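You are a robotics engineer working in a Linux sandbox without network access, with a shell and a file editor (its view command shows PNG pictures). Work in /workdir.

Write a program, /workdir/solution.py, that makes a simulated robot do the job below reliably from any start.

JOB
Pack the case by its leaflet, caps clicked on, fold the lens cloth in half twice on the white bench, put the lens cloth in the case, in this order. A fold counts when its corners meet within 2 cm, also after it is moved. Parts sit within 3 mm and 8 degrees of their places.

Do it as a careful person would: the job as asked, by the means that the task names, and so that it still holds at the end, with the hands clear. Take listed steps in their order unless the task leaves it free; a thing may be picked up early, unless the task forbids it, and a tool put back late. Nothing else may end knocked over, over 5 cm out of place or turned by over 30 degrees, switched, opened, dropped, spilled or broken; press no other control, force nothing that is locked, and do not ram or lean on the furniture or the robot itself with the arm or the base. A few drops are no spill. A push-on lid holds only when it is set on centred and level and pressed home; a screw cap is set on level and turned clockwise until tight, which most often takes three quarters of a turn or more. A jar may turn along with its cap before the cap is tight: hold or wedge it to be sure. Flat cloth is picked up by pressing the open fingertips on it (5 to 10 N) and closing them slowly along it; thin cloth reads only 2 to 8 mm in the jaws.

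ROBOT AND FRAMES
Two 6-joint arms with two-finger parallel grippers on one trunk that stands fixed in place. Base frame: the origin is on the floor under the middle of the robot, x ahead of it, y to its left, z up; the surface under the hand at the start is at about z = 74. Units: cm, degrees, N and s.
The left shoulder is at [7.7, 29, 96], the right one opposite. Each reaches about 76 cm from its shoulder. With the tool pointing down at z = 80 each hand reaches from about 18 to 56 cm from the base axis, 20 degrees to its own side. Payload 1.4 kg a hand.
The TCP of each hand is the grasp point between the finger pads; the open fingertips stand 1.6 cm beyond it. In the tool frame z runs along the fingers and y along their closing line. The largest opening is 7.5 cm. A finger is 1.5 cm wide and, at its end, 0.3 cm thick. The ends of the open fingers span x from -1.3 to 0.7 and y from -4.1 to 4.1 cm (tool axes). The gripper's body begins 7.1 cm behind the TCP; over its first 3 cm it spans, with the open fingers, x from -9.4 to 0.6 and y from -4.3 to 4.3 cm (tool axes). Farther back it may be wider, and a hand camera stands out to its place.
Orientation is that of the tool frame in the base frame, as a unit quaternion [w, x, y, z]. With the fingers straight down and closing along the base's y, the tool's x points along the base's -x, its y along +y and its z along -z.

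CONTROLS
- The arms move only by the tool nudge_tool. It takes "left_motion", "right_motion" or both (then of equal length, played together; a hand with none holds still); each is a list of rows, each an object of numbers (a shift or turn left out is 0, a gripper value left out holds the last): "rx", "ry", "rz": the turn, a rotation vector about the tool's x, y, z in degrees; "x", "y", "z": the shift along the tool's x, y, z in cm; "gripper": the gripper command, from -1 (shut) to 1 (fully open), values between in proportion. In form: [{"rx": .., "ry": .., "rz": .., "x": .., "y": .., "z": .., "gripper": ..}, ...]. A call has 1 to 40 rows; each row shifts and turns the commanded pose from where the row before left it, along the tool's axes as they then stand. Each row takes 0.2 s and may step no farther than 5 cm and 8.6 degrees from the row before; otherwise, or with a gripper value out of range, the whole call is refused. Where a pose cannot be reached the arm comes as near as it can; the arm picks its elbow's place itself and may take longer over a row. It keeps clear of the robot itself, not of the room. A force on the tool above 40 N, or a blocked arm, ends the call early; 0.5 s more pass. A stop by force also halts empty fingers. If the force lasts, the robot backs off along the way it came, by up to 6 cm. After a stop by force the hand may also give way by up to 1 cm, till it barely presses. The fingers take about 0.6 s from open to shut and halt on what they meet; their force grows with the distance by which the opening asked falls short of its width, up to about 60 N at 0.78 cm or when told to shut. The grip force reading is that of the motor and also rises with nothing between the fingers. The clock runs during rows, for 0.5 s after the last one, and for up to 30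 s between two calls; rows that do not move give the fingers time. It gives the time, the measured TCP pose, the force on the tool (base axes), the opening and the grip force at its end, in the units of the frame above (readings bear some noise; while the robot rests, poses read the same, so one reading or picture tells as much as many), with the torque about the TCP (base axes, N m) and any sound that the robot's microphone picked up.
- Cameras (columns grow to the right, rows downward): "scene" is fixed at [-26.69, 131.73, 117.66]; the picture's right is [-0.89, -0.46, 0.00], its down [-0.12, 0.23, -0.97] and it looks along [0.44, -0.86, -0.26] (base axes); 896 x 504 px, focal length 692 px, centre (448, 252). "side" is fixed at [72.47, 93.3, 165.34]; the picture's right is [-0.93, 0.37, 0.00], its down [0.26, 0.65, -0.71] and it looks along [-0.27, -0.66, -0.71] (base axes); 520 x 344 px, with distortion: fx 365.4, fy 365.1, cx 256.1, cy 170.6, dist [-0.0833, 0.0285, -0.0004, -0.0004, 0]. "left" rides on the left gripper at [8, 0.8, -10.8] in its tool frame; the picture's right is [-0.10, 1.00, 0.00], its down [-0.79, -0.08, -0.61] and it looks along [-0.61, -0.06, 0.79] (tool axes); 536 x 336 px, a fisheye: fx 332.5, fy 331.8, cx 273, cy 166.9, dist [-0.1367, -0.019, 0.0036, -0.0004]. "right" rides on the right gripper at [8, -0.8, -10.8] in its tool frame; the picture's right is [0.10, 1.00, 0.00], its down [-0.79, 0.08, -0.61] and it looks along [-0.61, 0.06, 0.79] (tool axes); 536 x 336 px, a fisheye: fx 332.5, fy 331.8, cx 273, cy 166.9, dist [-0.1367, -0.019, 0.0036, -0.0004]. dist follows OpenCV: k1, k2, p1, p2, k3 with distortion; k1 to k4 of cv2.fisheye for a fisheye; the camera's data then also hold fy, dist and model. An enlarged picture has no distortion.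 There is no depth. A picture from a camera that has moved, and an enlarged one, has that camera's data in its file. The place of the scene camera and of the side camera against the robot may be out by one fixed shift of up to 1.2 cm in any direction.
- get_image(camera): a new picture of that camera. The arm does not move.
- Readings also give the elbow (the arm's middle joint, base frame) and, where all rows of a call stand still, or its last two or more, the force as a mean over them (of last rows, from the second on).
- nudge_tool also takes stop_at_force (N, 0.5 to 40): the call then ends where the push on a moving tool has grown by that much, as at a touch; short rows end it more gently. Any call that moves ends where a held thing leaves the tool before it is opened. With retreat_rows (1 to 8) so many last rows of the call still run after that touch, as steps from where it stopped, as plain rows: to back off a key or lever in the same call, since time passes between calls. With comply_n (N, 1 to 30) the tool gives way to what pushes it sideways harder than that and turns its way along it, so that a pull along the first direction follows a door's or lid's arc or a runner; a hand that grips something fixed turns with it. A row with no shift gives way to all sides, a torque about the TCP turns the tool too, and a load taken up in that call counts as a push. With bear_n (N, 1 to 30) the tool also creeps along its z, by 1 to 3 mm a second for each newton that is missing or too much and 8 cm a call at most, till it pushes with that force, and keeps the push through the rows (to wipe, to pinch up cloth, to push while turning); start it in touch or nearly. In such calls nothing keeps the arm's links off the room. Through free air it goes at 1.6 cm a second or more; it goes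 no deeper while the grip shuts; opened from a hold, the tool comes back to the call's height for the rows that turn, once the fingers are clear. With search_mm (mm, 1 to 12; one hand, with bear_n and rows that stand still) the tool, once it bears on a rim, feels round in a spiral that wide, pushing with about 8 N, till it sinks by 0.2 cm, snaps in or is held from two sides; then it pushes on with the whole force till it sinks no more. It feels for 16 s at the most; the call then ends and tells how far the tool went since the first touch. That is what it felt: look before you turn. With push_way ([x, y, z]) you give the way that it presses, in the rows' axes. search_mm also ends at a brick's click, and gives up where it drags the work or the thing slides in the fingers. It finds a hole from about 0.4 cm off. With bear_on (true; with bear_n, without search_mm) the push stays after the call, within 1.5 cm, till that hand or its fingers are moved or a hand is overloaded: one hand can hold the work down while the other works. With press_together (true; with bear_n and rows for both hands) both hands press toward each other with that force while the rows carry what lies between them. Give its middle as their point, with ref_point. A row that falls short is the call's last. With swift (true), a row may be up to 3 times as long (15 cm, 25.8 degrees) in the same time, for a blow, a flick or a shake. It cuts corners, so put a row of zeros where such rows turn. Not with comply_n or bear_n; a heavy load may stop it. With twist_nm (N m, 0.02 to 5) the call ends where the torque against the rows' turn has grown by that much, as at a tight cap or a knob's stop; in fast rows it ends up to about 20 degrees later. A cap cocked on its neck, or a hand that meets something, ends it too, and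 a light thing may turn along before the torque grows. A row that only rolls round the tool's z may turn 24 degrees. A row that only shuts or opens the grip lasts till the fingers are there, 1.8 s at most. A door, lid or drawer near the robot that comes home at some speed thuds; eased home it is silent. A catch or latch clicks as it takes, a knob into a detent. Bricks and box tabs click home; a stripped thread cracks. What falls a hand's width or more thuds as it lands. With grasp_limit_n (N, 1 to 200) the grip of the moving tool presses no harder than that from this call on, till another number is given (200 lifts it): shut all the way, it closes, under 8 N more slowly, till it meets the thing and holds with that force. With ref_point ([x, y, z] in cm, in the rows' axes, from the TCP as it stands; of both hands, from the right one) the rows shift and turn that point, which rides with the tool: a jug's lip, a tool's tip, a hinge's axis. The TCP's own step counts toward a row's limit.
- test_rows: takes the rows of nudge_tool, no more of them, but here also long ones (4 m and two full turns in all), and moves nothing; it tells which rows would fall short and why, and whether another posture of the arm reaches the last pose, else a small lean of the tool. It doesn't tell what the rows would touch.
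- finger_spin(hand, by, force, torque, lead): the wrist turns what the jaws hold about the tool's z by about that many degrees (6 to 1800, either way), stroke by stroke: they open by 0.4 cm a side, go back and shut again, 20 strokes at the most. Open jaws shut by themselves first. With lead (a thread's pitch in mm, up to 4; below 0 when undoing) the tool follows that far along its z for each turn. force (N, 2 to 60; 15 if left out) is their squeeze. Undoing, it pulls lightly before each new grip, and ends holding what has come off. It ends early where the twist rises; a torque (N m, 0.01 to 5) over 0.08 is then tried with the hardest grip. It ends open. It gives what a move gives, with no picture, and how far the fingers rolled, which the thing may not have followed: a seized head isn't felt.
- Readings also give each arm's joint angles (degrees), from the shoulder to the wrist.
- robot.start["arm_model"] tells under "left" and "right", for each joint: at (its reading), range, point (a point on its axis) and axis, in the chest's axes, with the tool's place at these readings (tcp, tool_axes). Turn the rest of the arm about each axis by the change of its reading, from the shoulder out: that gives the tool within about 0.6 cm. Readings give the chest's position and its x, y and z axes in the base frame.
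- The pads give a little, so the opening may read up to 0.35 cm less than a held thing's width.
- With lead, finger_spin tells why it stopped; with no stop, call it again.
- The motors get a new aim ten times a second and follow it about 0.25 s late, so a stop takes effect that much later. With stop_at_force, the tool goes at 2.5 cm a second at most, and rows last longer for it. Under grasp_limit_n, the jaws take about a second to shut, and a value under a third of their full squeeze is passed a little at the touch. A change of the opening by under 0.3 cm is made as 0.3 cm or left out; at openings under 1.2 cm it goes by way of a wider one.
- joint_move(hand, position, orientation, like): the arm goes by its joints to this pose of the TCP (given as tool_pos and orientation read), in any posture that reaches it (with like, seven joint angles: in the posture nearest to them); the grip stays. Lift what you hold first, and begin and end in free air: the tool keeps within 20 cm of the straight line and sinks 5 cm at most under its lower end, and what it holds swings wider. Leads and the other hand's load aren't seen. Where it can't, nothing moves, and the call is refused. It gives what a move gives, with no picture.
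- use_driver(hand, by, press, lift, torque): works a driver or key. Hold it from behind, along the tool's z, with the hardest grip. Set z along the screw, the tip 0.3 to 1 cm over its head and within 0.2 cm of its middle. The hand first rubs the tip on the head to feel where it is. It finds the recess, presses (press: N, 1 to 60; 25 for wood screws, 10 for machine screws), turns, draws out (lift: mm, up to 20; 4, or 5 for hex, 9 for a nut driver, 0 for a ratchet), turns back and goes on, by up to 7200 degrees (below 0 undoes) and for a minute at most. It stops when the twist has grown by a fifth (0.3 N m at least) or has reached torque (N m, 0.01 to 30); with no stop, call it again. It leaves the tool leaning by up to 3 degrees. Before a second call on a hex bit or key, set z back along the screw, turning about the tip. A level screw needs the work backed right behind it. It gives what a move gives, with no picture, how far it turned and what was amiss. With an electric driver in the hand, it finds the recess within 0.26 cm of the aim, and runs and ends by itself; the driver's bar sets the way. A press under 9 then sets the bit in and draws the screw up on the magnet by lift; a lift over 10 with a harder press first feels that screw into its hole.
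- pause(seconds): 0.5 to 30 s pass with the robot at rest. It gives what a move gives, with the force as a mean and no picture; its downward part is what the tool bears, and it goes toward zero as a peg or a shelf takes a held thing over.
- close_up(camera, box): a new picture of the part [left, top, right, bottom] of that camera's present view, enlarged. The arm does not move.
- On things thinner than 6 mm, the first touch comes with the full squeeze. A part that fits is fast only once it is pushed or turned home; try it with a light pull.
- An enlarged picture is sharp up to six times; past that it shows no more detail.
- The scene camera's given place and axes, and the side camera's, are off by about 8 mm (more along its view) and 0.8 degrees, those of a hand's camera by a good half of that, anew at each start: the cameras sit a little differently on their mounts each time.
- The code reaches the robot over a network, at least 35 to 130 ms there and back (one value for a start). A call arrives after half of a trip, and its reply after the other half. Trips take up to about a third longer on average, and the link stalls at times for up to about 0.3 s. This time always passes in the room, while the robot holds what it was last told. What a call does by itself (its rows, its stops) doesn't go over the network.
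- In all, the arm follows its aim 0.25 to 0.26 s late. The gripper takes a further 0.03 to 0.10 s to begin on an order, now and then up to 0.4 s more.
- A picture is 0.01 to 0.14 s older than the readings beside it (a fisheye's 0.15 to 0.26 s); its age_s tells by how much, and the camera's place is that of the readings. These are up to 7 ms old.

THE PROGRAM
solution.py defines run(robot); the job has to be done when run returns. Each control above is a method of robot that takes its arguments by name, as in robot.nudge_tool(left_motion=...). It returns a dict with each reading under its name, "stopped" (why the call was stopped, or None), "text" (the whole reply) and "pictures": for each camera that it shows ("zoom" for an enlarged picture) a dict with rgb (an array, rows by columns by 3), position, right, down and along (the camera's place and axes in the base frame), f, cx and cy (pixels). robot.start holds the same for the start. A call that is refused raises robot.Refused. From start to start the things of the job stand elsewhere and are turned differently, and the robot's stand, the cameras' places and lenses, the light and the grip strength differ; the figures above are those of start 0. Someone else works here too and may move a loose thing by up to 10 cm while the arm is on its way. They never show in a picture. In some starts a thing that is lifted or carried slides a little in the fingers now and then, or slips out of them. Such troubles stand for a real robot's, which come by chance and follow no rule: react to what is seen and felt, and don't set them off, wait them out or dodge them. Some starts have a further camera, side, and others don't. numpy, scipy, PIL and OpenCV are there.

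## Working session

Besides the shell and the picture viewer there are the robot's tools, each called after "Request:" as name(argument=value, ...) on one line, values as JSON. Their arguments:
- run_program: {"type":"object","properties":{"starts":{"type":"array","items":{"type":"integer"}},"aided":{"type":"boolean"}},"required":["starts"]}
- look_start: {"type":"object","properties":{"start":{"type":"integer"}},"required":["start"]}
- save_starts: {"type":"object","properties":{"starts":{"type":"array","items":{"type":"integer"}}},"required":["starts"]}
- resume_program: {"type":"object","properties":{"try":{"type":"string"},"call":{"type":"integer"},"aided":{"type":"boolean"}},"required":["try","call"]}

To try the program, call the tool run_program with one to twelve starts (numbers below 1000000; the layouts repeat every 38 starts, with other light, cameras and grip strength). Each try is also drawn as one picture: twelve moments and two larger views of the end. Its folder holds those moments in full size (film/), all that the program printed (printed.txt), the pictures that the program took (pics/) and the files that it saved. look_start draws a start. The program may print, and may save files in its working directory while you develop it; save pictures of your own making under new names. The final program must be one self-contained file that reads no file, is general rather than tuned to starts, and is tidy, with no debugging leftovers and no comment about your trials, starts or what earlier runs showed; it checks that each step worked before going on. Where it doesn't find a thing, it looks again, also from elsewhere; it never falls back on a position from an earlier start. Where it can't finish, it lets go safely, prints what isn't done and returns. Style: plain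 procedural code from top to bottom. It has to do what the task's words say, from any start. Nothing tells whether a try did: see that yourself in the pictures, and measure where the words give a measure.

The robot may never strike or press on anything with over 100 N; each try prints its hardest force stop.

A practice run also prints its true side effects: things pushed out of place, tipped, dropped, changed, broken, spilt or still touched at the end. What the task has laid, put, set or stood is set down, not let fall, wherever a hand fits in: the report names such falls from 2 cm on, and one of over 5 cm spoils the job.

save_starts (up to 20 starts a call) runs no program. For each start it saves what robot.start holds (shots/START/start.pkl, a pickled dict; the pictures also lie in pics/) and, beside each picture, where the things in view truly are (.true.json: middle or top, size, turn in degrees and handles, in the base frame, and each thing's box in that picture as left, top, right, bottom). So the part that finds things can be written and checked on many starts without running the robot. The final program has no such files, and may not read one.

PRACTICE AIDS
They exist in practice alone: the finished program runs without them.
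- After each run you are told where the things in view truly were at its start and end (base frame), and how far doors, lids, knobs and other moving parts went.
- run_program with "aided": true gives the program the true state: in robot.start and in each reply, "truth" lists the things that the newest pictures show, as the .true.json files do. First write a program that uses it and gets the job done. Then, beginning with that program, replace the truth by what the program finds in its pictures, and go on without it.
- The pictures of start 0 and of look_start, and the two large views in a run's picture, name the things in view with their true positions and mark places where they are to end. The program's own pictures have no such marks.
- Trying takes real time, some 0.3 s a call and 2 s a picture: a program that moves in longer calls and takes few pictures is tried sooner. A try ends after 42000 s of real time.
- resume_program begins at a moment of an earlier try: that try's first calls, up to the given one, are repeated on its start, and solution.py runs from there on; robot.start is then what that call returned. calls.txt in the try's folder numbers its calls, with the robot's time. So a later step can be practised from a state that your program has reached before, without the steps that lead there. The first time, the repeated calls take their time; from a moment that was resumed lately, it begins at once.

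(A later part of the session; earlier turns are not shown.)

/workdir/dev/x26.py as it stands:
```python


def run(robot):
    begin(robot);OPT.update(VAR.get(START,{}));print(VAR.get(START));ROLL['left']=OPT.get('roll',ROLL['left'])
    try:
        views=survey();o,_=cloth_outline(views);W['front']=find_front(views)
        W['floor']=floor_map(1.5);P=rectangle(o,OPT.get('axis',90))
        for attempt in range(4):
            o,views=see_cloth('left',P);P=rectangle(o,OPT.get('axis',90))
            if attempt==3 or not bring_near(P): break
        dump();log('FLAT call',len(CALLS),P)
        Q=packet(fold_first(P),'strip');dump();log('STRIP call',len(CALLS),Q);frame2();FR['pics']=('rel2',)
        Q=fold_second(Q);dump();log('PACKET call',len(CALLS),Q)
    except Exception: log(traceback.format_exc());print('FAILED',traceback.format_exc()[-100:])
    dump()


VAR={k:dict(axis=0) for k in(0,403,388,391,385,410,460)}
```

Request:
run_program(starts=[365,350,353,347,372,422,403,388,391,385,410,460], aided=true)

```text
start 365: the program ran to its end; ended at 285 s after 158 calls; force stops 0; side effects: none; picture: runs/077_start365/film.png
truly, at the start (base frame, cm): polish tin middle [35.1, -39.2, 75.6], turned 99.0 degrees; eye loupe middle [44.4, -17.0, 75.8], turned 0.0 degrees; lens brush middle [43.0, -9.6, 77.8], turned -24.0 degrees; dust blower middle [37.4, -20.7, 78.6], turned -95.0 degrees; swab tube middle [32.8, -27.6, 77.5], turned -59.0 degrees; lens cleaner middle [43.8, -31.3, 78.1], turned 73.0 degrees; cleaner cap middle [41.1, 3.3, 75.3], turned -56.0 degrees; swab cap middle [33.9, 7.1, 74.7], turned -25.0 degrees; polish cap middle [33.4, -12.1, 74.6], turned 20.0 degrees; lens cloth middle [51.1, 27.5, 74.0], its own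 corners [[40.8, 45.5, 74.1], [33.4, 18.4, 74.1], [60.6, 10.4, 74.1], [68.1, 37.5, 74.1]], 100% lying open; white bench top [64.0, 3.5, 74.0], turned -90.0 degrees; case top [58.0, -20.9, 74.5], turned -90.0 degrees; blue case middle [58.0, -14.5, 75.2], turned -90.0 degrees
truly, at the end (base frame, cm): polish tin middle [35.1, -39.2, 75.6], turned 99.0 degrees; eye loupe middle [44.4, -17.0, 75.8], turned 0.0 degrees; lens brush middle [43.0, -9.6, 77.8], turned -24.0 degrees; dust blower middle [37.4, -20.7, 78.6], turned -95.0 degrees; swab tube middle [32.8, -27.6, 77.5], turned -59.0 degrees; lens cleaner middle [43.8, -31.3, 78.1], turned 73.0 degrees; cleaner cap middle [41.1, 3.3, 75.3], turned -56.0 degrees; swab cap middle [33.9, 7.1, 74.7], turned -25.0 degrees; polish cap middle [33.4, -12.1, 74.6], turned 20.0 degrees; lens cloth middle [43.6, 20.0, 74.4], its own corners [[49.8, 26.6, 74.1], [51.2, 26.0, 75.4], [50.0, 27.0, 74.6], [50.9, 23.4, 74.1]], 29% lying open; white bench top [64.0, 3.5, 74.0], turned -90.0 degrees; case top [58.0, -20.9, 74.5], turned -90.0 degrees; blue case middle [58.0, -14.5, 75.2], turned -90.0 degrees
None
fold 1 gap -0.1 -0.2 shear -0.7 -0.7
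rel2 u [-0.8  0.7 -0.7  0.9] v [ 0.7  0.4  1.1 -2.2] max 3.7

start 350: the program ran to its end; ended at 320 s after 165 calls; force stops 0; side effects: none; picture: runs/077_start350/film.png
truly, at the start (base frame, cm): polish tin middle [41.1, -10.8, 75.6], turned -3.0 degrees; eye loupe middle [34.8, -17.7, 75.8], turned 104.0 degrees; lens brush middle [42.3, -1.6, 77.8], turned 65.0 degrees; dust blower middle [47.3, -39.2, 78.6], turned 63.0 degrees; swab tube middle [33.3, -25.3, 77.5], turned -130.0 degrees; lens cleaner middle [42.4, -24.7, 78.1], turned -38.0 degrees; cleaner cap middle [41.7, 9.1, 75.3], turned -91.0 degrees; swab cap middle [32.6, 3.0, 74.7], turned 162.0 degrees; polish cap middle [43.9, -18.2, 74.6], turned 85.0 degrees; lens cloth middle [54.9, 33.3, 74.0], its own corners [[37.9, 45.0, 74.1], [43.1, 17.3, 74.1], [71.0, 22.0, 74.1], [65.9, 49.7, 74.1]], 100% lying open; white bench top [64.0, 8.5, 74.0], turned -90.0 degrees; case top [58.0, -15.9, 74.5], turned -90.0 degrees; blue case middle [58.0, -9.5, 75.2], turned -90.0 degrees
truly, at the end (base frame, cm): polish tin middle [41.1, -10.8, 75.6], turned -3.0 degrees; eye loupe middle [34.8, -17.7, 75.8], turned 104.0 degrees; lens brush middle [42.3, -1.6, 77.8], turned 65.0 degrees; dust blower middle [47.3, -39.2, 78.6], turned 63.0 degrees; swab tube middle [33.3, -25.3, 77.5], turned -130.0 degrees; lens cleaner middle [42.4, -24.7, 78.1], turned -38.0 degrees; cleaner cap middle [41.7, 9.1, 75.3], turned -91.0 degrees; swab cap middle [32.6, 3.0, 74.7], turned 162.0 degrees; polish cap middle [43.9, -18.2, 74.6], turned 85.0 degrees; lens cloth middle [41.0, 22.4, 74.4], its own corners [[46.7, 29.8, 74.1], [48.3, 29.2, 74.3], [47.2, 29.5, 75.1], [45.7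, 29.2, 74.1]], 28% lying open; white bench top [64.0, 8.5, 74.0], turned -90.0 degrees; case top [58.0, -15.9, 74.5], turned -90.0 degrees; blue case middle [58.0, -9.5, 75.2], turned -90.0 degrees
None
fold 1 gap -0.0 1.1 shear -1.6 -1.5
rel2 u [-0.3  1.3  0.2 -1.3] v [ 0.4 -0.2  0.1 -0.2] max 2.6

start 353: the program ran to its end; ended at 257 s after 132 calls; force stops 0; side effects: none; picture: runs/077_start353/film.png
truly, at the start (base frame, cm): polish tin middle [38.0, -22.0, 75.6], turned -149.0 degrees; eye loupe middle [39.4, -46.9, 75.8], turned -65.0 degrees; lens brush middle [28.4, -19.5, 77.8], turned 173.0 degrees; dust blower middle [30.0, -39.6, 78.6], turned -156.0 degrees; swab tube middle [38.0, -32.6, 77.5], turned -173.0 degrees; lens cleaner middle [34.2, -14.1, 78.1], turned 105.0 degrees; cleaner cap middle [33.0, -5.1, 75.3], turned 153.0 degrees; swab cap middle [38.8, -6.2, 74.7], turned -56.0 degrees; polish cap middle [29.2, -28.3, 74.6], turned 79.0 degrees; lens cloth middle [51.2, 20.3, 74.0], its own corners [[39.4, 37.3, 74.1], [34.4, 9.7, 74.1], [62.2, 4.1, 74.1], [67.3, 31.7, 74.1]], 100% lying open; white bench top [59.0, -6.5, 74.0], turned -90.0 degrees; case top [53.0, -30.9, 74.5], turned -90.0 degrees; blue case middle [53.0, -24.5, 75.2], turned -90.0 degrees
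truly, at the end (base frame, cm): polish tin middle [38.0, -22.0, 75.6], turned -149.0 degrees; eye loupe middle [39.4, -46.9, 75.8], turned -65.0 degrees; lens brush middle [28.4, -19.5, 77.8], turned 173.0 degrees; dust blower middle [30.0, -39.6, 78.6], turned -156.0 degrees; swab tube middle [38.0, -32.6, 77.5], turned -173.0 degrees; lens cleaner middle [34.2, -14.1, 78.1], turned 105.0 degrees; cleaner cap middle [33.0, -5.1, 75.3], turned 153.0 degrees; swab cap middle [38.8, -6.2, 74.7], turned -56.0 degrees; polish cap middle [29.2, -28.3, 74.6], turned 79.0 degrees; lens cloth middle [42.6, 17.4, 74.4], its own corners [[50.6, 22.7, 74.1], [51.2, 22.4, 74.2], [49.8, 23.1, 75.1], [49.3, 22.6, 74.1]], 28% lying open; white bench top [59.0, -6.5, 74.0], turned -90.0 degrees; case top [53.0, -30.9, 74.5], turned -90.0 degrees; blue case middle [53.0, -24.5, 75.2], turned -90.0 degrees
None
fold 1 gap -0.2 0.1 shear -1.0 -0.8
rel2 u [ 0.4  1.  -0.5 -0.9] v [ 0.1 -0.1  0.3 -0.3] max 1.9

start 347: the program ran to its end; ended at 280 s after 151 calls; force stops 0; side effects: none; picture: runs/077_start347/film.png
truly, at the start (base frame, cm): polish tin middle [38.4, -30.8, 75.6], turned 38.0 degrees; eye loupe middle [37.1, -14.2, 75.8], turned -1.0 degrees; lens brush middle [30.1, -13.9, 77.8], turned -83.0 degrees; dust blower middle [44.8, -44.4, 78.6], turned 178.0 degrees; swab tube middle [28.4, -23.6, 77.5], turned 72.0 degrees; lens cleaner middle [37.7, -4.5, 78.1], turned 145.0 degrees; cleaner cap middle [31.8, 7.7, 75.3], turned 27.0 degrees; swab cap middle [33.0, 2.2, 74.7], turned 22.0 degrees; polish cap middle [36.9, -22.5, 74.6], turned -29.0 degrees; lens cloth middle [47.9, 27.9, 74.0], its own corners [[32.5, 41.6, 74.1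], [34.2, 13.5, 74.1], [62.5, 14.7, 74.1], [60.8, 42.8, 74.1]], 100% lying open; white bench top [59.0, 3.5, 74.0], turned -90.0 degrees; case top [53.0, -20.9, 74.5], turned -90.0 degrees; blue case middle [53.0, -14.5, 75.2], turned -90.0 degrees
truly, at the end (base frame, cm): polish tin middle [38.4, -30.8, 75.6], turned 38.0 degrees; eye loupe middle [37.1, -14.2, 75.8], turned -1.0 degrees; lens brush middle [30.1, -13.9, 77.8], turned -83.0 degrees; dust blower middle [44.8, -44.4, 78.6], turned 178.0 degrees; swab tube middle [28.4, -23.6, 77.5], turned 72.0 degrees; lens cleaner middle [37.7, -4.5, 78.1], turned 145.0 degrees; cleaner cap middle [31.8, 7.7, 75.3], turned 27.0 degrees; swab cap middle [33.0, 2.2, 74.7], turned 22.0 degrees; polish cap middle [36.9, -22.5, 74.6], turned -29.0 degrees; lens cloth middle [43.8, 17.3, 74.5], its own corners [[50.7, 24.7, 74.2], [49.8, 22.9, 75.6], [49.5, 23.0, 75.5], [49.9, 24.9, 74.1]], 27% lying open; white bench top [59.0, 3.5, 74.0], turned -90.0 degrees; case top [53.0, -20.9, 74.5], turned -90.0 degrees; blue case middle [53.0, -14.5, 75.2], turned -90.0 degrees; leaflet middle [76.2, -0.9, 87.3], turned -96.0 degrees
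None
fold 1 gap -0.3 -0.6 shear -0.5 -0.5
rel2 u [ 0.6  0.  -0.3 -0.3] v [ 0.9 -1.  -0.9  1. ] max 2.5

start 372: the program ran to its end; ended at 253 s after 129 calls; force stops 0; side effects: none; picture: runs/077_start372/film.png
truly, at the start (base frame, cm): polish tin middle [40.2, -47.1, 75.6], turned -83.0 degrees; eye loupe middle [38.0, -30.1, 75.8], turned 155.0 degrees; lens brush middle [36.6, -22.4, 77.8], turned -58.0 degrees; dust blower middle [31.2, -43.0, 78.6], turned -77.0 degrees; swab tube middle [24.5, -21.0, 77.5], turned 141.0 degrees; lens cleaner middle [35.8, -13.5, 78.1], turned 143.0 degrees; cleaner cap middle [41.7, -3.5, 75.3], turned -29.0 degrees; swab cap middle [30.8, -3.3, 74.7], turned 1.0 degrees; polish cap middle [30.8, -22.9, 74.6], turned -96.0 degrees; lens cloth middle [46.5, 15.8, 74.0], its own corners [[27.8, 24.5, 74.1], [37.6, -1.7, 74.1], [64.3, 7.4, 74.1], [54.6, 33.8, 74.1]], 100% lying open; white bench top [59.0, -6.5, 74.0], turned -90.0 degrees; case top [53.0, -30.9, 74.5], turned -90.0 degrees; blue case middle [53.0, -24.5, 75.2], turned -90.0 degrees
truly, at the end (base frame, cm): polish tin middle [40.2, -47.1, 75.6], turned -83.0 degrees; eye loupe middle [38.0, -30.1, 75.8], turned 155.0 degrees; lens brush middle [36.6, -22.4, 77.8], turned -58.0 degrees; dust blower middle [31.2, -43.0, 78.6], turned -77.0 degrees; swab tube middle [24.5, -21.0, 77.5], turned 141.0 degrees; lens cleaner middle [35.8, -13.5, 78.1], turned 143.0 degrees; cleaner cap middle [41.7, -3.5, 75.3], turned -29.0 degrees; swab cap middle [30.8, -3.3, 74.7], turned 1.0 degrees; polish cap middle [30.8, -22.9, 74.6], turned -96.0 degrees; lens cloth middle [44.0, 16.7, 74.5], its own corners [[51.6, 21.9, 74.1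], [52.2, 21.6, 75.2], [51.7, 21.6, 75.3], [50.3, 22.6, 74.1]], 28% lying open; white bench top [59.0, -6.5, 74.0], turned -90.0 degrees; case top [53.0, -30.9, 74.5], turned -90.0 degrees; blue case middle [53.0, -24.5, 75.2], turned -90.0 degrees
None
fold 1 gap -0.9 -0.4 shear -0.7 -0.9
rel2 u [ 0.2  0.8  0.3 -1.3] v [ 0.  -0.2 -0.3  0.4] max 2.4

start 422: the program ran to its end; ended at 253 s after 126 calls; force stops 0; side effects: none; picture: runs/077_start422/film.png
truly, at the start (base frame, cm): polish tin middle [31.2, -34.3, 75.6], turned -82.0 degrees; eye loupe middle [37.9, -22.4, 75.8], turned -93.0 degrees; lens brush middle [37.7, -28.2, 77.8], turned 51.0 degrees; dust blower middle [34.0, -43.2, 78.6], turned 106.0 degrees; swab tube middle [38.0, -8.8, 77.5], turned -84.0 degrees; lens cleaner middle [29.7, -26.4, 78.1], turned -116.0 degrees; cleaner cap middle [36.3, -3.0, 75.3], turned 171.0 degrees; swab cap middle [28.4, -4.0, 74.7], turned -64.0 degrees; polish cap middle [29.4, -19.3, 74.6], turned -78.0 degrees; lens cloth middle [47.6, 25.7, 74.0], its own corners [[33.2, 40.5, 74.1], [32.8, 12.4, 74.1], [61.1, 11.4, 74.1], [61.6, 39.5, 74.1]], 100% lying open; white bench top [59.0, -1.5, 74.0], turned -90.0 degrees; case top [53.0, -25.9, 74.5], turned -90.0 degrees; blue case middle [53.0, -19.5, 75.2], turned -90.0 degrees
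truly, at the end (base frame, cm): polish tin middle [31.2, -34.3, 75.6], turned -82.0 degrees; eye loupe middle [37.9, -22.4, 75.8], turned -93.0 degrees; lens brush middle [37.7, -28.2, 77.8], turned 51.0 degrees; dust blower middle [34.0, -43.2, 78.6], turned 106.0 degrees; swab tube middle [38.0, -8.8, 77.5], turned -84.0 degrees; lens cleaner middle [29.7, -26.4, 78.1], turned -116.0 degrees; cleaner cap middle [36.3, -3.0, 75.3], turned 171.0 degrees; swab cap middle [28.4, -4.0, 74.7], turned -64.0 degrees; polish cap middle [29.4, -19.3, 74.6], turned -78.0 degrees; lens cloth middle [37.6, 21.5, 74.5], its own corners [[38.8, 30.9, 74.1], [40.1, 31.2, 75.2], [39.4, 30.1, 75.1], [40.5, 29.3, 74.1]], 27% lying open; white bench top [59.0, -1.5, 74.0], turned -90.0 degrees; case top [53.0, -25.9, 74.5], turned -90.0 degrees
None
fold 1 gap 0.1 -0.1 shear -0.7 -0.6
rel2 u [-0.7  0.7 -0.4  0.4] v [ 0.8  0.6 -0.2 -1.3] max 2.3

start 403: the program ran to its end; ended at 175 s after 91 calls; force stops 0; side effects: ck cloth is still touched; picture: runs/077_start403/film.png
truly, at the start (base frame, cm): polish tin middle [35.1, -39.2, 75.6], turned 99.0 degrees; eye loupe middle [44.4, -17.0, 75.8], turned 0.0 degrees; lens brush middle [43.0, -9.6, 77.8], turned -24.0 degrees; dust blower middle [37.4, -20.7, 78.6], turned -95.0 degrees; swab tube middle [32.8, -27.6, 77.5], turned -59.0 degrees; lens cleaner middle [43.8, -31.3, 78.1], turned 73.0 degrees; cleaner cap middle [41.1, 3.3, 75.3], turned -56.0 degrees; swab cap middle [33.9, 7.1, 74.7], turned -25.0 degrees; polish cap middle [33.4, -12.1, 74.6], turned 20.0 degrees; lens cloth middle [51.1, 27.5, 74.0], its own corners [[40.8, 45.5, 74.1], [33.4, 18.4, 74.1], [60.6, 10.4, 74.1], [68.1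, 37.5, 74.1]], 100% lying open; white bench top [64.0, 3.5, 74.0], turned -90.0 degrees; case top [58.0, -20.9, 74.5], turned -90.0 degrees; blue case middle [58.0, -14.5, 75.2], turned -90.0 degrees
truly, at the end (base frame, cm): polish tin middle [35.1, -39.2, 75.6], turned 99.0 degrees; eye loupe middle [44.4, -17.0, 75.8], turned 0.0 degrees; lens brush middle [43.0, -9.6, 77.8], turned -24.0 degrees; dust blower middle [37.4, -20.7, 78.6], turned -95.0 degrees; swab tube middle [32.8, -27.6, 77.5], turned -59.0 degrees; lens cleaner middle [43.8, -31.3, 78.1], turned 73.0 degrees; cleaner cap middle [41.1, 3.3, 75.3], turned -56.0 degrees; swab cap middle [33.9, 7.1, 74.7], turned -25.0 degrees; polish cap middle [33.4, -12.1, 74.6], turned 20.0 degrees; lens cloth middle [50.7, 23.7, 74.1], its own corners [[34.6, 36.3, 74.1], [38.7, 8.4, 74.1], [66.3, 13.8, 74.1], [63.0, 37.8, 74.1]], 96% lying open; white bench top [64.0, 3.5, 74.0], turned -90.0 degrees; case top [58.0, -20.9, 74.5], turned -90.0 degrees; blue case middle [58.0, -14.5, 75.2], turned -90.0 degrees
{'axis': 0}
FAILED aise Trouble('the hands did not get the cloth')
<run_path>.Trouble: the hands did not get the cloth

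start 388: the program ran to its end; ended at 148 s after 67 calls; force stops 0; side effects: none; picture: runs/077_start388/film.png
truly, at the start (base frame, cm): polish tin middle [41.1, -10.8, 75.6], turned -3.0 degrees; eye loupe middle [34.8, -17.7, 75.8], turned 104.0 degrees; lens brush middle [42.3, -1.6, 77.8], turned 65.0 degrees; dust blower middle [47.3, -39.2, 78.6], turned 63.0 degrees; swab tube middle [33.3, -25.3, 77.5], turned -130.0 degrees; lens cleaner middle [42.4, -24.7, 78.1], turned -38.0 degrees; cleaner cap middle [41.7, 9.1, 75.3], turned -91.0 degrees; swab cap middle [32.6, 3.0, 74.7], turned 162.0 degrees; polish cap middle [43.9, -18.2, 74.6], turned 85.0 degrees; lens cloth middle [54.9, 33.3, 74.0], its own corners [[37.9, 45.0, 74.1], [43.1, 17.3, 74.1], [71.0, 22.0, 74.1], [65.9, 49.7, 74.1]], 100% lying open; white bench top [64.0, 8.5, 74.0], turned -90.0 degrees; case top [58.0, -15.9, 74.5], turned -90.0 degrees; blue case middle [58.0, -9.5, 75.2], turned -90.0 degrees
truly, at the end (base frame, cm): polish tin middle [41.1, -10.8, 75.6], turned -3.0 degrees; eye loupe middle [34.8, -17.7, 75.8], turned 104.0 degrees; lens brush middle [42.3, -1.6, 77.8], turned 65.0 degrees; dust blower middle [47.3, -39.2, 78.6], turned 63.0 degrees; swab tube middle [33.3, -25.3, 77.5], turned -130.0 degrees; lens cleaner middle [42.4, -24.7, 78.1], turned -38.0 degrees; cleaner cap middle [41.7, 9.1, 75.3], turned -91.0 degrees; swab cap middle [32.6, 3.0, 74.7], turned 162.0 degrees; polish cap middle [43.9, -18.2, 74.6], turned 85.0 degrees; lens cloth middle [49.4, 27.0, 74.0], its own corners [[32.1, 38.3, 74.1], [37.9, 10.9, 74.1], [65.8, 16.1, 74.1], [60.0, 43.7, 74.1]], 100% lying open; white bench top [64.0, 8.5, 74.0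], turned -90.0 degrees; case top [58.0, -15.9, 74.5], turned -90.0 degrees; blue case middle [58.0, -9.5, 75.2], turned -90.0 degrees
{'axis': 0}
FAILED line 54, in _answer
Refused: it found no way there; nothing moved

start 391: the program ran to its end; ended at 155 s after 72 calls; force stops 0; side effects: ck cloth is still touched; picture: runs/077_start391/film.png
truly, at the start (base frame, cm): polish tin middle [38.0, -22.0, 75.6], turned -149.0 degrees; eye loupe middle [39.4, -46.9, 75.8], turned -65.0 degrees; lens brush middle [28.4, -19.5, 77.8], turned 173.0 degrees; dust blower middle [30.0, -39.6, 78.6], turned -156.0 degrees; swab tube middle [38.0, -32.6, 77.5], turned -173.0 degrees; lens cleaner middle [34.2, -14.1, 78.1], turned 105.0 degrees; cleaner cap middle [33.0, -5.1, 75.3], turned 153.0 degrees; swab cap middle [38.8, -6.2, 74.7], turned -56.0 degrees; polish cap middle [29.2, -28.3, 74.6], turned 79.0 degrees; lens cloth middle [51.2, 20.3, 74.0], its own corners [[39.4, 37.3, 74.1], [34.4, 9.7, 74.1], [62.2, 4.1, 74.1], [67.3, 31.7, 74.1]], 100% lying open; white bench top [59.0, -6.5, 74.0], turned -90.0 degrees; case top [53.0, -30.9, 74.5], turned -90.0 degrees; blue case middle [53.0, -24.5, 75.2], turned -90.0 degrees
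truly, at the end (base frame, cm): polish tin middle [38.0, -22.0, 75.6], turned -149.0 degrees; eye loupe middle [39.4, -46.9, 75.8], turned -65.0 degrees; lens brush middle [28.4, -19.5, 77.8], turned 173.0 degrees; dust blower middle [30.0, -39.6, 78.6], turned -156.0 degrees; swab tube middle [38.0, -32.6, 77.5], turned -173.0 degrees; lens cleaner middle [34.2, -14.1, 78.1], turned 105.0 degrees; cleaner cap middle [33.0, -5.1, 75.3], turned 153.0 degrees; swab cap middle [38.8, -6.2, 74.7], turned -56.0 degrees; polish cap middle [29.2, -28.3, 74.6], turned 79.0 degrees; lens cloth middle [45.5, 11.7, 74.1], its own corners [[32.7, 26.4, 74.1], [29.6, 1.9, 74.1], [57.6, -2.3, 74.1], [60.8, 22.3, 74.1]], 92% lying open; white bench top [59.0, -6.5, 74.0], turned -90.0 degrees; case top [53.0, -30.9, 74.5], turned -90.0 degrees; blue case middle [53.0, -24.5, 75.2], turned -90.0 degrees; leaflet middle [78.4, -24.5, 87.3], turned -92.0 degrees
{'axis': 0}
FAILED line 54, in _answer
Refused: it found no way there; nothing moved

start 385: the program ran to its end; ended at 343 s after 174 calls; force stops 0; side effects: none; picture: runs/077_start385/film.png
truly, at the start (base frame, cm): polish tin middle [38.4, -30.8, 75.6], turned 38.0 degrees; eye loupe middle [37.1, -14.2, 75.8], turned -1.0 degrees; lens brush middle [30.1, -13.9, 77.8], turned -83.0 degrees; dust blower middle [44.8, -44.4, 78.6], turned 178.0 degrees; swab tube middle [28.4, -23.6, 77.5], turned 72.0 degrees; lens cleaner middle [37.7, -4.5, 78.1], turned 145.0 degrees; cleaner cap middle [31.8, 7.7, 75.3], turned 27.0 degrees; swab cap middle [33.0, 2.2, 74.7], turned 22.0 degrees; polish cap middle [36.9, -22.5, 74.6], turned -29.0 degrees; lens cloth middle [47.9, 27.9, 74.0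], its own corners [[32.5, 41.6, 74.1], [34.2, 13.5, 74.1], [62.5, 14.7, 74.1], [60.8, 42.8, 74.1]], 100% lying open; white bench top [59.0, 3.5, 74.0], turned -90.0 degrees; case top [53.0, -20.9, 74.5], turned -90.0 degrees; blue case middle [53.0, -14.5, 75.2], turned -90.0 degrees; leaflet middle [76.2, -0.9, 87.3], turned -96.0 degrees
truly, at the end (base frame, cm): polish tin middle [38.4, -30.8, 75.6], turned 38.0 degrees; eye loupe middle [37.1, -14.2, 75.8], turned -1.0 degrees; lens brush middle [30.1, -13.9, 77.8], turned -83.0 degrees; dust blower middle [44.8, -44.4, 78.6], turned 178.0 degrees; swab tube middle [28.4, -23.6, 77.5], turned 72.0 degrees; lens cleaner middle [37.7, -4.5, 78.1], turned 145.0 degrees; cleaner cap middle [31.8, 7.7, 75.3], turned 27.0 degrees; swab cap middle [33.0, 2.2, 74.7], turned 22.0 degrees; polish cap middle [36.9, -22.5, 74.6], turned -29.0 degrees; lens cloth middle [41.5, 18.2, 74.5], its own corners [[50.4, 25.2, 75.2], [35.1, 16.0, 75.4], [47.2, 24.9, 74.1], [46.3, 25.6, 74.1]], 28% lying open; white bench top [59.0, 3.5, 74.0], turned -90.0 degrees; case top [53.0, -20.9, 74.5], turned -90.0 degrees; blue case middle [53.0, -14.5, 75.2], turned -90.0 degrees; leaflet middle [76.2, -0.9, 87.3], turned -96.0 degrees
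{'axis': 0}
fold 1 gap 0.0 0.1 shear 0.5 0.6
rel2 u [ 1.1  5.2 -8.4  2.1] v [ 2.9  3.2 -8.4  2.4] max 17.9

start 410: the program ran to its end; ended at 349 s after 209 calls; force stops 0; side effects: none; picture: runs/077_start410/film.png
truly, at the start (base frame, cm): polish tin middle [40.2, -47.1, 75.6], turned -83.0 degrees; eye loupe middle [38.0, -30.1, 75.8], turned 155.0 degrees; lens brush middle [36.6, -22.4, 77.8], turned -58.0 degrees; dust blower middle [31.2, -43.0, 78.6], turned -77.0 degrees; swab tube middle [24.5, -21.0, 77.5], turned 141.0 degrees; lens cleaner middle [35.8, -13.5, 78.1], turned 143.0 degrees; cleaner cap middle [41.7, -3.5, 75.3], turned -29.0 degrees; swab cap middle [30.8, -3.3, 74.7], turned 1.0 degrees; polish cap middle [30.8, -22.9, 74.6], turned -96.0 degrees; lens cloth middle [46.5, 15.8, 74.0], its own corners [[27.8, 24.5, 74.1], [37.6, -1.7, 74.1], [64.3, 7.4, 74.1], [54.6, 33.8, 74.1]], 100% lying open; white bench top [59.0, -6.5, 74.0], turned -90.0 degrees; case top [53.0, -30.9, 74.5], turned -90.0 degrees; blue case middle [53.0, -24.5, 75.2], turned -90.0 degrees
truly, at the end (base frame, cm): polish tin middle [40.2, -47.1, 75.6], turned -83.0 degrees; eye loupe middle [38.0, -30.1, 75.8], turned 155.0 degrees; lens brush middle [36.6, -22.4, 77.8], turned -58.0 degrees; dust blower middle [31.2, -43.0, 78.6], turned -77.0 degrees; swab tube middle [24.5, -21.0, 77.5], turned 141.0 degrees; lens cleaner middle [35.8, -13.5, 78.1], turned 143.0 degrees; cleaner cap middle [41.7, -3.5, 75.3], turned -29.0 degrees; swab cap middle [30.8, -3.3, 74.7], turned 1.0 degrees; polish cap middle [30.8, -22.9, 74.6], turned -96.0 degrees; lens cloth middle [38.4, 20.4, 74.5], its own corners [[34.7, 24.2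, 74.5], [36.9, 27.3, 74.2], [34.1, 26.9, 74.1], [32.7, 25.7, 74.2]], 27% lying open; white bench top [59.0, -6.5, 74.0], turned -90.0 degrees; case top [53.0, -30.9, 74.5], turned -90.0 degrees
{'axis': 0}
fold 1 gap 0.1 -1.7 shear 2.1 3.3
rel2 u [-1.9 -0.3  2.5 -0.3] v [ 0.  -1.8  0.8  1. ] max 4.5

start 460: the program ran to its end; ended at 183 s after 86 calls; force stops 0; side effects: none; picture: runs/077_start460/film.png
truly, at the start (base frame, cm): polish tin middle [31.2, -34.3, 75.6], turned -82.0 degrees; eye loupe middle [37.9, -22.4, 75.8], turned -93.0 degrees; lens brush middle [37.7, -28.2, 77.8], turned 51.0 degrees; dust blower middle [34.0, -43.2, 78.6], turned 106.0 degrees; swab tube middle [38.0, -8.8, 77.5], turned -84.0 degrees; lens cleaner middle [29.7, -26.4, 78.1], turned -116.0 degrees; cleaner cap middle [36.3, -3.0, 75.3], turned 171.0 degrees; swab cap middle [28.4, -4.0, 74.7], turned -64.0 degrees; polish cap middle [29.4, -19.3, 74.6], turned -78.0 degrees; lens cloth middle [47.6, 25.7, 74.0], its own corners [[33.2, 40.5, 74.1], [32.8, 12.4, 74.1], [61.1, 11.4, 74.1], [61.6, 39.5, 74.1]], 100% lying open; white bench top [59.0, -1.5, 74.0], turned -90.0 degrees; case top [53.0, -25.9, 74.5], turned -90.0 degrees; blue case middle [53.0, -19.5, 75.2], turned -90.0 degrees
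truly, at the end (base frame, cm): polish tin middle [31.2, -34.3, 75.6], turned -82.0 degrees; eye loupe middle [37.9, -22.4, 75.8], turned -93.0 degrees; lens brush middle [37.7, -28.2, 77.8], turned 51.0 degrees; dust blower middle [34.0, -43.2, 78.6], turned 106.0 degrees; swab tube middle [38.0, -8.8, 77.5], turned -84.0 degrees; lens cleaner middle [29.7, -26.4, 78.1], turned -116.0 degrees; cleaner cap middle [36.3, -3.0, 75.3], turned 171.0 degrees; swab cap middle [28.4, -4.0, 74.7], turned -64.0 degrees; polish cap middle [29.4, -19.3, 74.6], turned -78.0 degrees; lens cloth middle [42.2, 18.9, 74.2], its own corners [[26.0, 18.2, 74.1], [26.7, 21.8, 74.1], [53.9, 30.0, 74.1], [52.0, 29.4, 74.2]], 57% lying open; white bench top [59.0, -1.5, 74.0], turned -90.0 degrees; case top [53.0, -25.9, 74.5], turned -90.0 degrees; blue case middle [53.0, -19.5, 75.2], turned -90.0 degrees
{'axis': 0}
fold 1 gap 0.1 -3.1 shear 2.0 1.9
FAILED   raise Trouble('there is no way to ' + what)
<run_path>.Trouble: there is no way to fold the strip
```

```bash
cd /workdir/dev; wc -l p?.py dbg.py cx.py rx.py y0.py y2.py y3.py x22.py x26.py mock.py; cat b.sh; cat p1.py
```

```text
   189 p1.py
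   244 p2.py
   256 p3.py
   260 p4.py
    70 p5.py
   185 p6.py
   119 p7.py
   461 p8.py
    39 dbg.py
    20 cx.py
     7 rx.py
    16 y0.py
    19 y2.py
    28 y3.py
    20 x22.py
    18 x26.py
    79 mock.py
  2030 total
#!/bin/bash
cd /workdir/dev; ./mk.sh p1.py p2.py p3.py p4.py p5.py p6.py p7.py p8.py dbg.py cx.py rx.py y0.py y2.py "$@"
"""Packs the lens care kit by its leaflet, folds the lens cloth twice and lays it in the case.

Lengths are in cm and angles in degrees. Poses are 4 x 4 matrices in the base frame.
"""
import cv2
import numpy as np
from scipy.spatial import ConvexHull
from scipy.spatial.transform import Rotation

BENCH = 74.0
SIDE = {'left': 1.0, 'right': -1.0}
LIMITS = np.array([[-148, 173], [-88, 118], [2, 175], [-88, 88], [2, 178], [-118, 118]], float)
UPPER_ARM, FOREARM, ELBOW_BEND = 26.4, np.hypot(24.5, 6.0), np.arctan2(24.5, 6.0)
FULL_OPEN = 7.5

# Colours are relative to the white of the bench.
COLOUR = {
    'blue': (.23, .39, .63), 'foam': (.3, .3, .33), 'black': (.27, .27, .28), 'glass': (.53, .53, .56),
    'silver': (1.08, 1.08, 1.09), 'pink': (1.11, .96, .95), 'tan': (.7, .53, .36), 'bristle': (.33, .3, .28),
    'red': (.8, .25, .23), 'mint': (.7, .88, .75), 'white': (1.15, 1.15, 1.14), 'teal': (.34, .72, .82),
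    'green': (.32, .66, .41), 'yellow': (1.02, .84, .2), 'cloth': (1.05, .92, .48)}

# Outline of each round part from its foot up: (height, radius, colour of the band that ends here).
PROFILE = {
    'loupe': [(0, 2.1, ''), (1.42, 2.1, 'black'), (1.42, 1.78, 'black'), (3.59, 1.78, 'black'), (3.59, 1.28, 'black'),
              (3.2, 1.28, 'black'), (3.2, 0, 'glass')],
    'tin': [(0, 2.21, ''), (.09, 2.3, 'silver'), (2.37, 2.3, 'silver'), (2.37, 2.04, 'silver'), (3.03, 2.04, 'silver'),
            (3.2, 1.81, 'silver'), (3.2, 0, 'pink')],
    'blower': [(0, 1.8, ''), (.1, 1.89, 'red'), (1.6, 1.89, 'red'), (2.6, 2.24, 'red'), (4.3, 2.24, 'red'),
               (6.2, .8, 'red'), (6.2, .57, 'red'), (9.2, .24, 'black'), (9.2, 0, 'black')],
    'brush': [(0, 1, ''), (.08, 1.07, 'tan'), (4.22, 1.07, 'tan'), (4.22, .94, 'tan'), (5.26, .94, 'silver'),
              (6.88, 1.16, 'bristle'), (7.58, .63, 'bristle'), (7.58, 0, 'bristle')],
    'cleaner': [(0, 1.64, ''), (.06, 1.7, 'teal'), (1.82, 1.7, 'teal'), (4.82, 1.7, 'white'), (5.84, 1.7, 'teal'),
                (6.04, 1.49, 'teal'), (6.04, 1.09, 'teal'), (7.04, 1.09, 'white'), (7.04, .6, 'white'),
                (8.15, .6, 'white'), (8.15, 0, 'white')],
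    'swab tube': [(0, 1.28, ''), (5.92, 1.28, 'mint'), (5.92, 1.05, 'mint'), (6.67, 1.05, 'mint'), (6.86, .78, 'mint'),
                  (6.86, 0, 'white')],
    'tin cap': [(0, 2.31, ''), (.09, 2.4, 'yellow'), (1.05, 2.4, 'yellow'), (1.14, 2.31, 'yellow'), (1.14, 0, 'yellow')],
    'swab cap': [(0, 1.33, ''), (.06, 1.39, 'green'), (1.24, 1.39, 'green'), (1.34, 1.29, 'green'), (1.34, 0, 'green')],
    'cleaner cap': [(0, 1.35, ''), (.1, 1.45, 'white'), (2.46, 1.45, 'white'), (2.54, 1.37, 'white'), (2.54, 0, 'white')]}
SHAPE = {name: np.array([p[:2] for p in outline], float) for name, outline in PROFILE.items()}

# The case, in its own frame: the origin is under its middle and the pockets lie toward +y.
CASE_HALF, CASE_RIM, DIVIDER, FOAM_TOP, CASE_FLOOR = np.array([9.7, 16.1]), 2.22, 2.42, 1.76, .42
FOAM_MIDDLE, FOAM_HALF = np.array([0, 9.49]), np.array([9.34, 6.24])
BAY_MIDDLE, BAY_HALF = np.array([0, -6.4]), np.array([9.3, 9.3])
POCKET = {'loupe': (-6.2, 6.4, 2.15), 'tin': (-6.2, 12.6, 2.35), 'blower': (0, 6.4, 1.95),
          'brush': (0, 12.6, 1.15), 'cleaner': (6.2, 6.4, 1.76), 'swab tube': (6.2, 12.6, 1.35)}

W = {}      # the robot, its latest readings and all that is known about the scene


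class Trouble(Exception):
    """A step could not be done."""


# ---------------------------------------------------------------- geometry and arm model

def rot(v):
    return cv2.Rodrigues(np.radians(np.asarray(v, float)))[0]


def pose(R, p):
    T = np.eye(4)
    T[:3, :3], T[:3, 3] = R, p
    return T


def shift(x=0.0, y=0.0, z=0.0):
    return pose(np.eye(3), [x, y, z])


def twist(v):
    """The pose of a six-vector: shift, then rotation vector."""
    return pose(rot(v[3:]), v[:3])


def inv(T):
    return pose(T[:3, :3].T, -T[:3, :3].T @ T[:3, 3])


def between(A, B):
    """The six-vector that leads from pose A to pose B, in A's axes."""
    D = inv(A) @ B
    return np.r_[D[:3, 3], Rotation.from_matrix(D[:3, :3]).as_rotvec(degrees=True)]


def apply(T, points):
    return np.asarray(points, float) @ T[:3, :3].T + T[:3, 3]


def norm(v):
    return np.linalg.norm(v, axis=-1)


def unit(v):
    return v / (norm(v)[..., None] + 1e-12)


def tool(p, yaw=0.0, pitch=0.0):
    """Fingers down at p, leaning forward by pitch and turned about the vertical by yaw."""
    return pose(rot([0, 0, yaw]) @ rot([0, 180 - pitch, 0]), p)


def chain(hand, q):
    """The tool's pose, and a point and the direction of each joint axis, at joint angles q."""
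    s = SIDE[hand]
    points = np.array([[6, 30 * s, 92], [8, 30 * s, 96], [8, 30 * s, 122.4], [32.5, 30 * s, 128.4],
                       [39.9, 30 * s, 128.4], [43.4, 30 * s, 128.4]])
    axes = np.array([[0, 0, -s], [0, 1, 0], [0, 1, 0], [0, 1, 0], [0, 0, s], [-s, 0, 0]])
    T, moved_points, moved_axes = np.eye(4), [], []
    for p, a, angle in zip(points, axes, q - np.array([0, 0, 90, 0, 90, 0])):
        moved_points.append(apply(T, p))
        moved_axes.append(T[:3, :3] @ a)
        R = rot(a * angle)
        T = T @ pose(R, p - R @ p)
    return T @ tool([56.53, 30 * s, 124.0], 0, 90), np.array(moved_points), np.array(moved_axes)


def forward(hand, q):
    return chain(hand, q)[0]


def joints_for(hand, T):
    """Joint angles for one pose or an array of poses; the elbow is past straight where the arm is too short."""
    s = SIDE[hand]
    x, z, p = T[..., :3, 0], T[..., :3, 2], T[..., :3, 3]
    wrist = p - 16.63 * z - 4.4 * x - [6, 30 * s, 96]
    azimuth = np.arctan2(wrist[..., 1], wrist[..., 0])
    c, n = np.cos(azimuth), np.sin(azimuth)
    z_out, z_side = z[..., 0] * c + z[..., 1] * n, z[..., 1] * c - z[..., 0] * n
    x_out, x_side = x[..., 0] * c + x[..., 1] * n, x[..., 1] * c - x[..., 0] * n
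    dip = np.arctan2(-z[..., 2], z_out)
    dip = np.where(dip < -np.pi / 2, dip + 2 * np.pi, dip)
    swing = np.arcsin(np.clip(z_side, -1, 1))
    r = np.hypot(wrist[..., 0], wrist[..., 1]) - 2 - 7.4 * np.cos(dip)
    h = wrist[..., 2] + 7.4 * np.sin(dip)
    k = (r * r + h * h - UPPER_ARM ** 2 - FOREARM ** 2) / (2 * UPPER_ARM * FOREARM)
    bend = np.arccos(np.clip(k, -1, 1))
    shoulder = np.arctan2(r, h) - np.arctan2(FOREARM * np.sin(bend), UPPER_ARM + FOREARM * np.cos(bend))
    elbow = bend - ELBOW_BEND
    roll = np.arctan2(np.cos(swing) * x_side - np.sin(swing) * (x_out * np.cos(dip) - x[..., 2] * np.sin(dip)),
                      -x_out * np.sin(dip) - x[..., 2] * np.cos(dip))
    return np.degrees(np.stack([-s * azimuth, shoulder, elbow + np.pi / 2 - 3 * np.maximum(k - 1, 0),
                                dip - shoulder - elbow, np.pi / 2 + s * swing, -s * roll], -1))


def joint_room(hand, T):
    """How many degrees the nearest joint stays from its limit or the elbow from straight."""
    q = np.array([joints_for(hand, T), joints_for(hand, shift(*-W['drift'][hand]) @ T) - W['offset'][hand]])
    return np.minimum(np.minimum(q - LIMITS[:, 0], LIMITS[:, 1] - q).min(-1), (q[..., 2] - 17) / 2).min(0)


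def jacobian(hand, q, T):
    """Shift and turn of the frame T, in its own axes, for one degree of each joint."""
    _, points, axes = chain(hand, q)
    return np.vstack([(np.radians(np.cross(axes, T[:3, 3] - points)) @ T[:3, :3]).T, (axes @ T[:3, :3]).T])


def read_pose(hand):
    w, x, y, z = W['reply'][hand + '_orientation']
    return pose(Rotation.from_quat([x, y, z, w]).as_matrix(), W['reply'][hand + '_tool_pos'])


def read_joints(hand):
    return joints_for(hand, read_pose(hand))


def steering(hand, q):
    """Degrees of each joint for one cm of the tool along each base axis."""
    return np.linalg.inv(jacobian(hand, q, shift(*forward(hand, q)[:3, 3])))[:, :3]


def joint_error(hand, steer):
    """By how much the joints differ from their readings: fixed offsets, and a bounded drift of the tool."""
    drift = steer @ W['drift'][hand]
    return W['offset'][hand] + drift / max(1, abs(drift).max() / 10)


def tool_now(hand):
    """Where the tool really is, by the calibration."""
    q = read_joints(hand)
    return forward(hand, q + joint_error(hand, steering(hand, q)))


def opening(hand):
    return W['reply'][hand + '_width']
```

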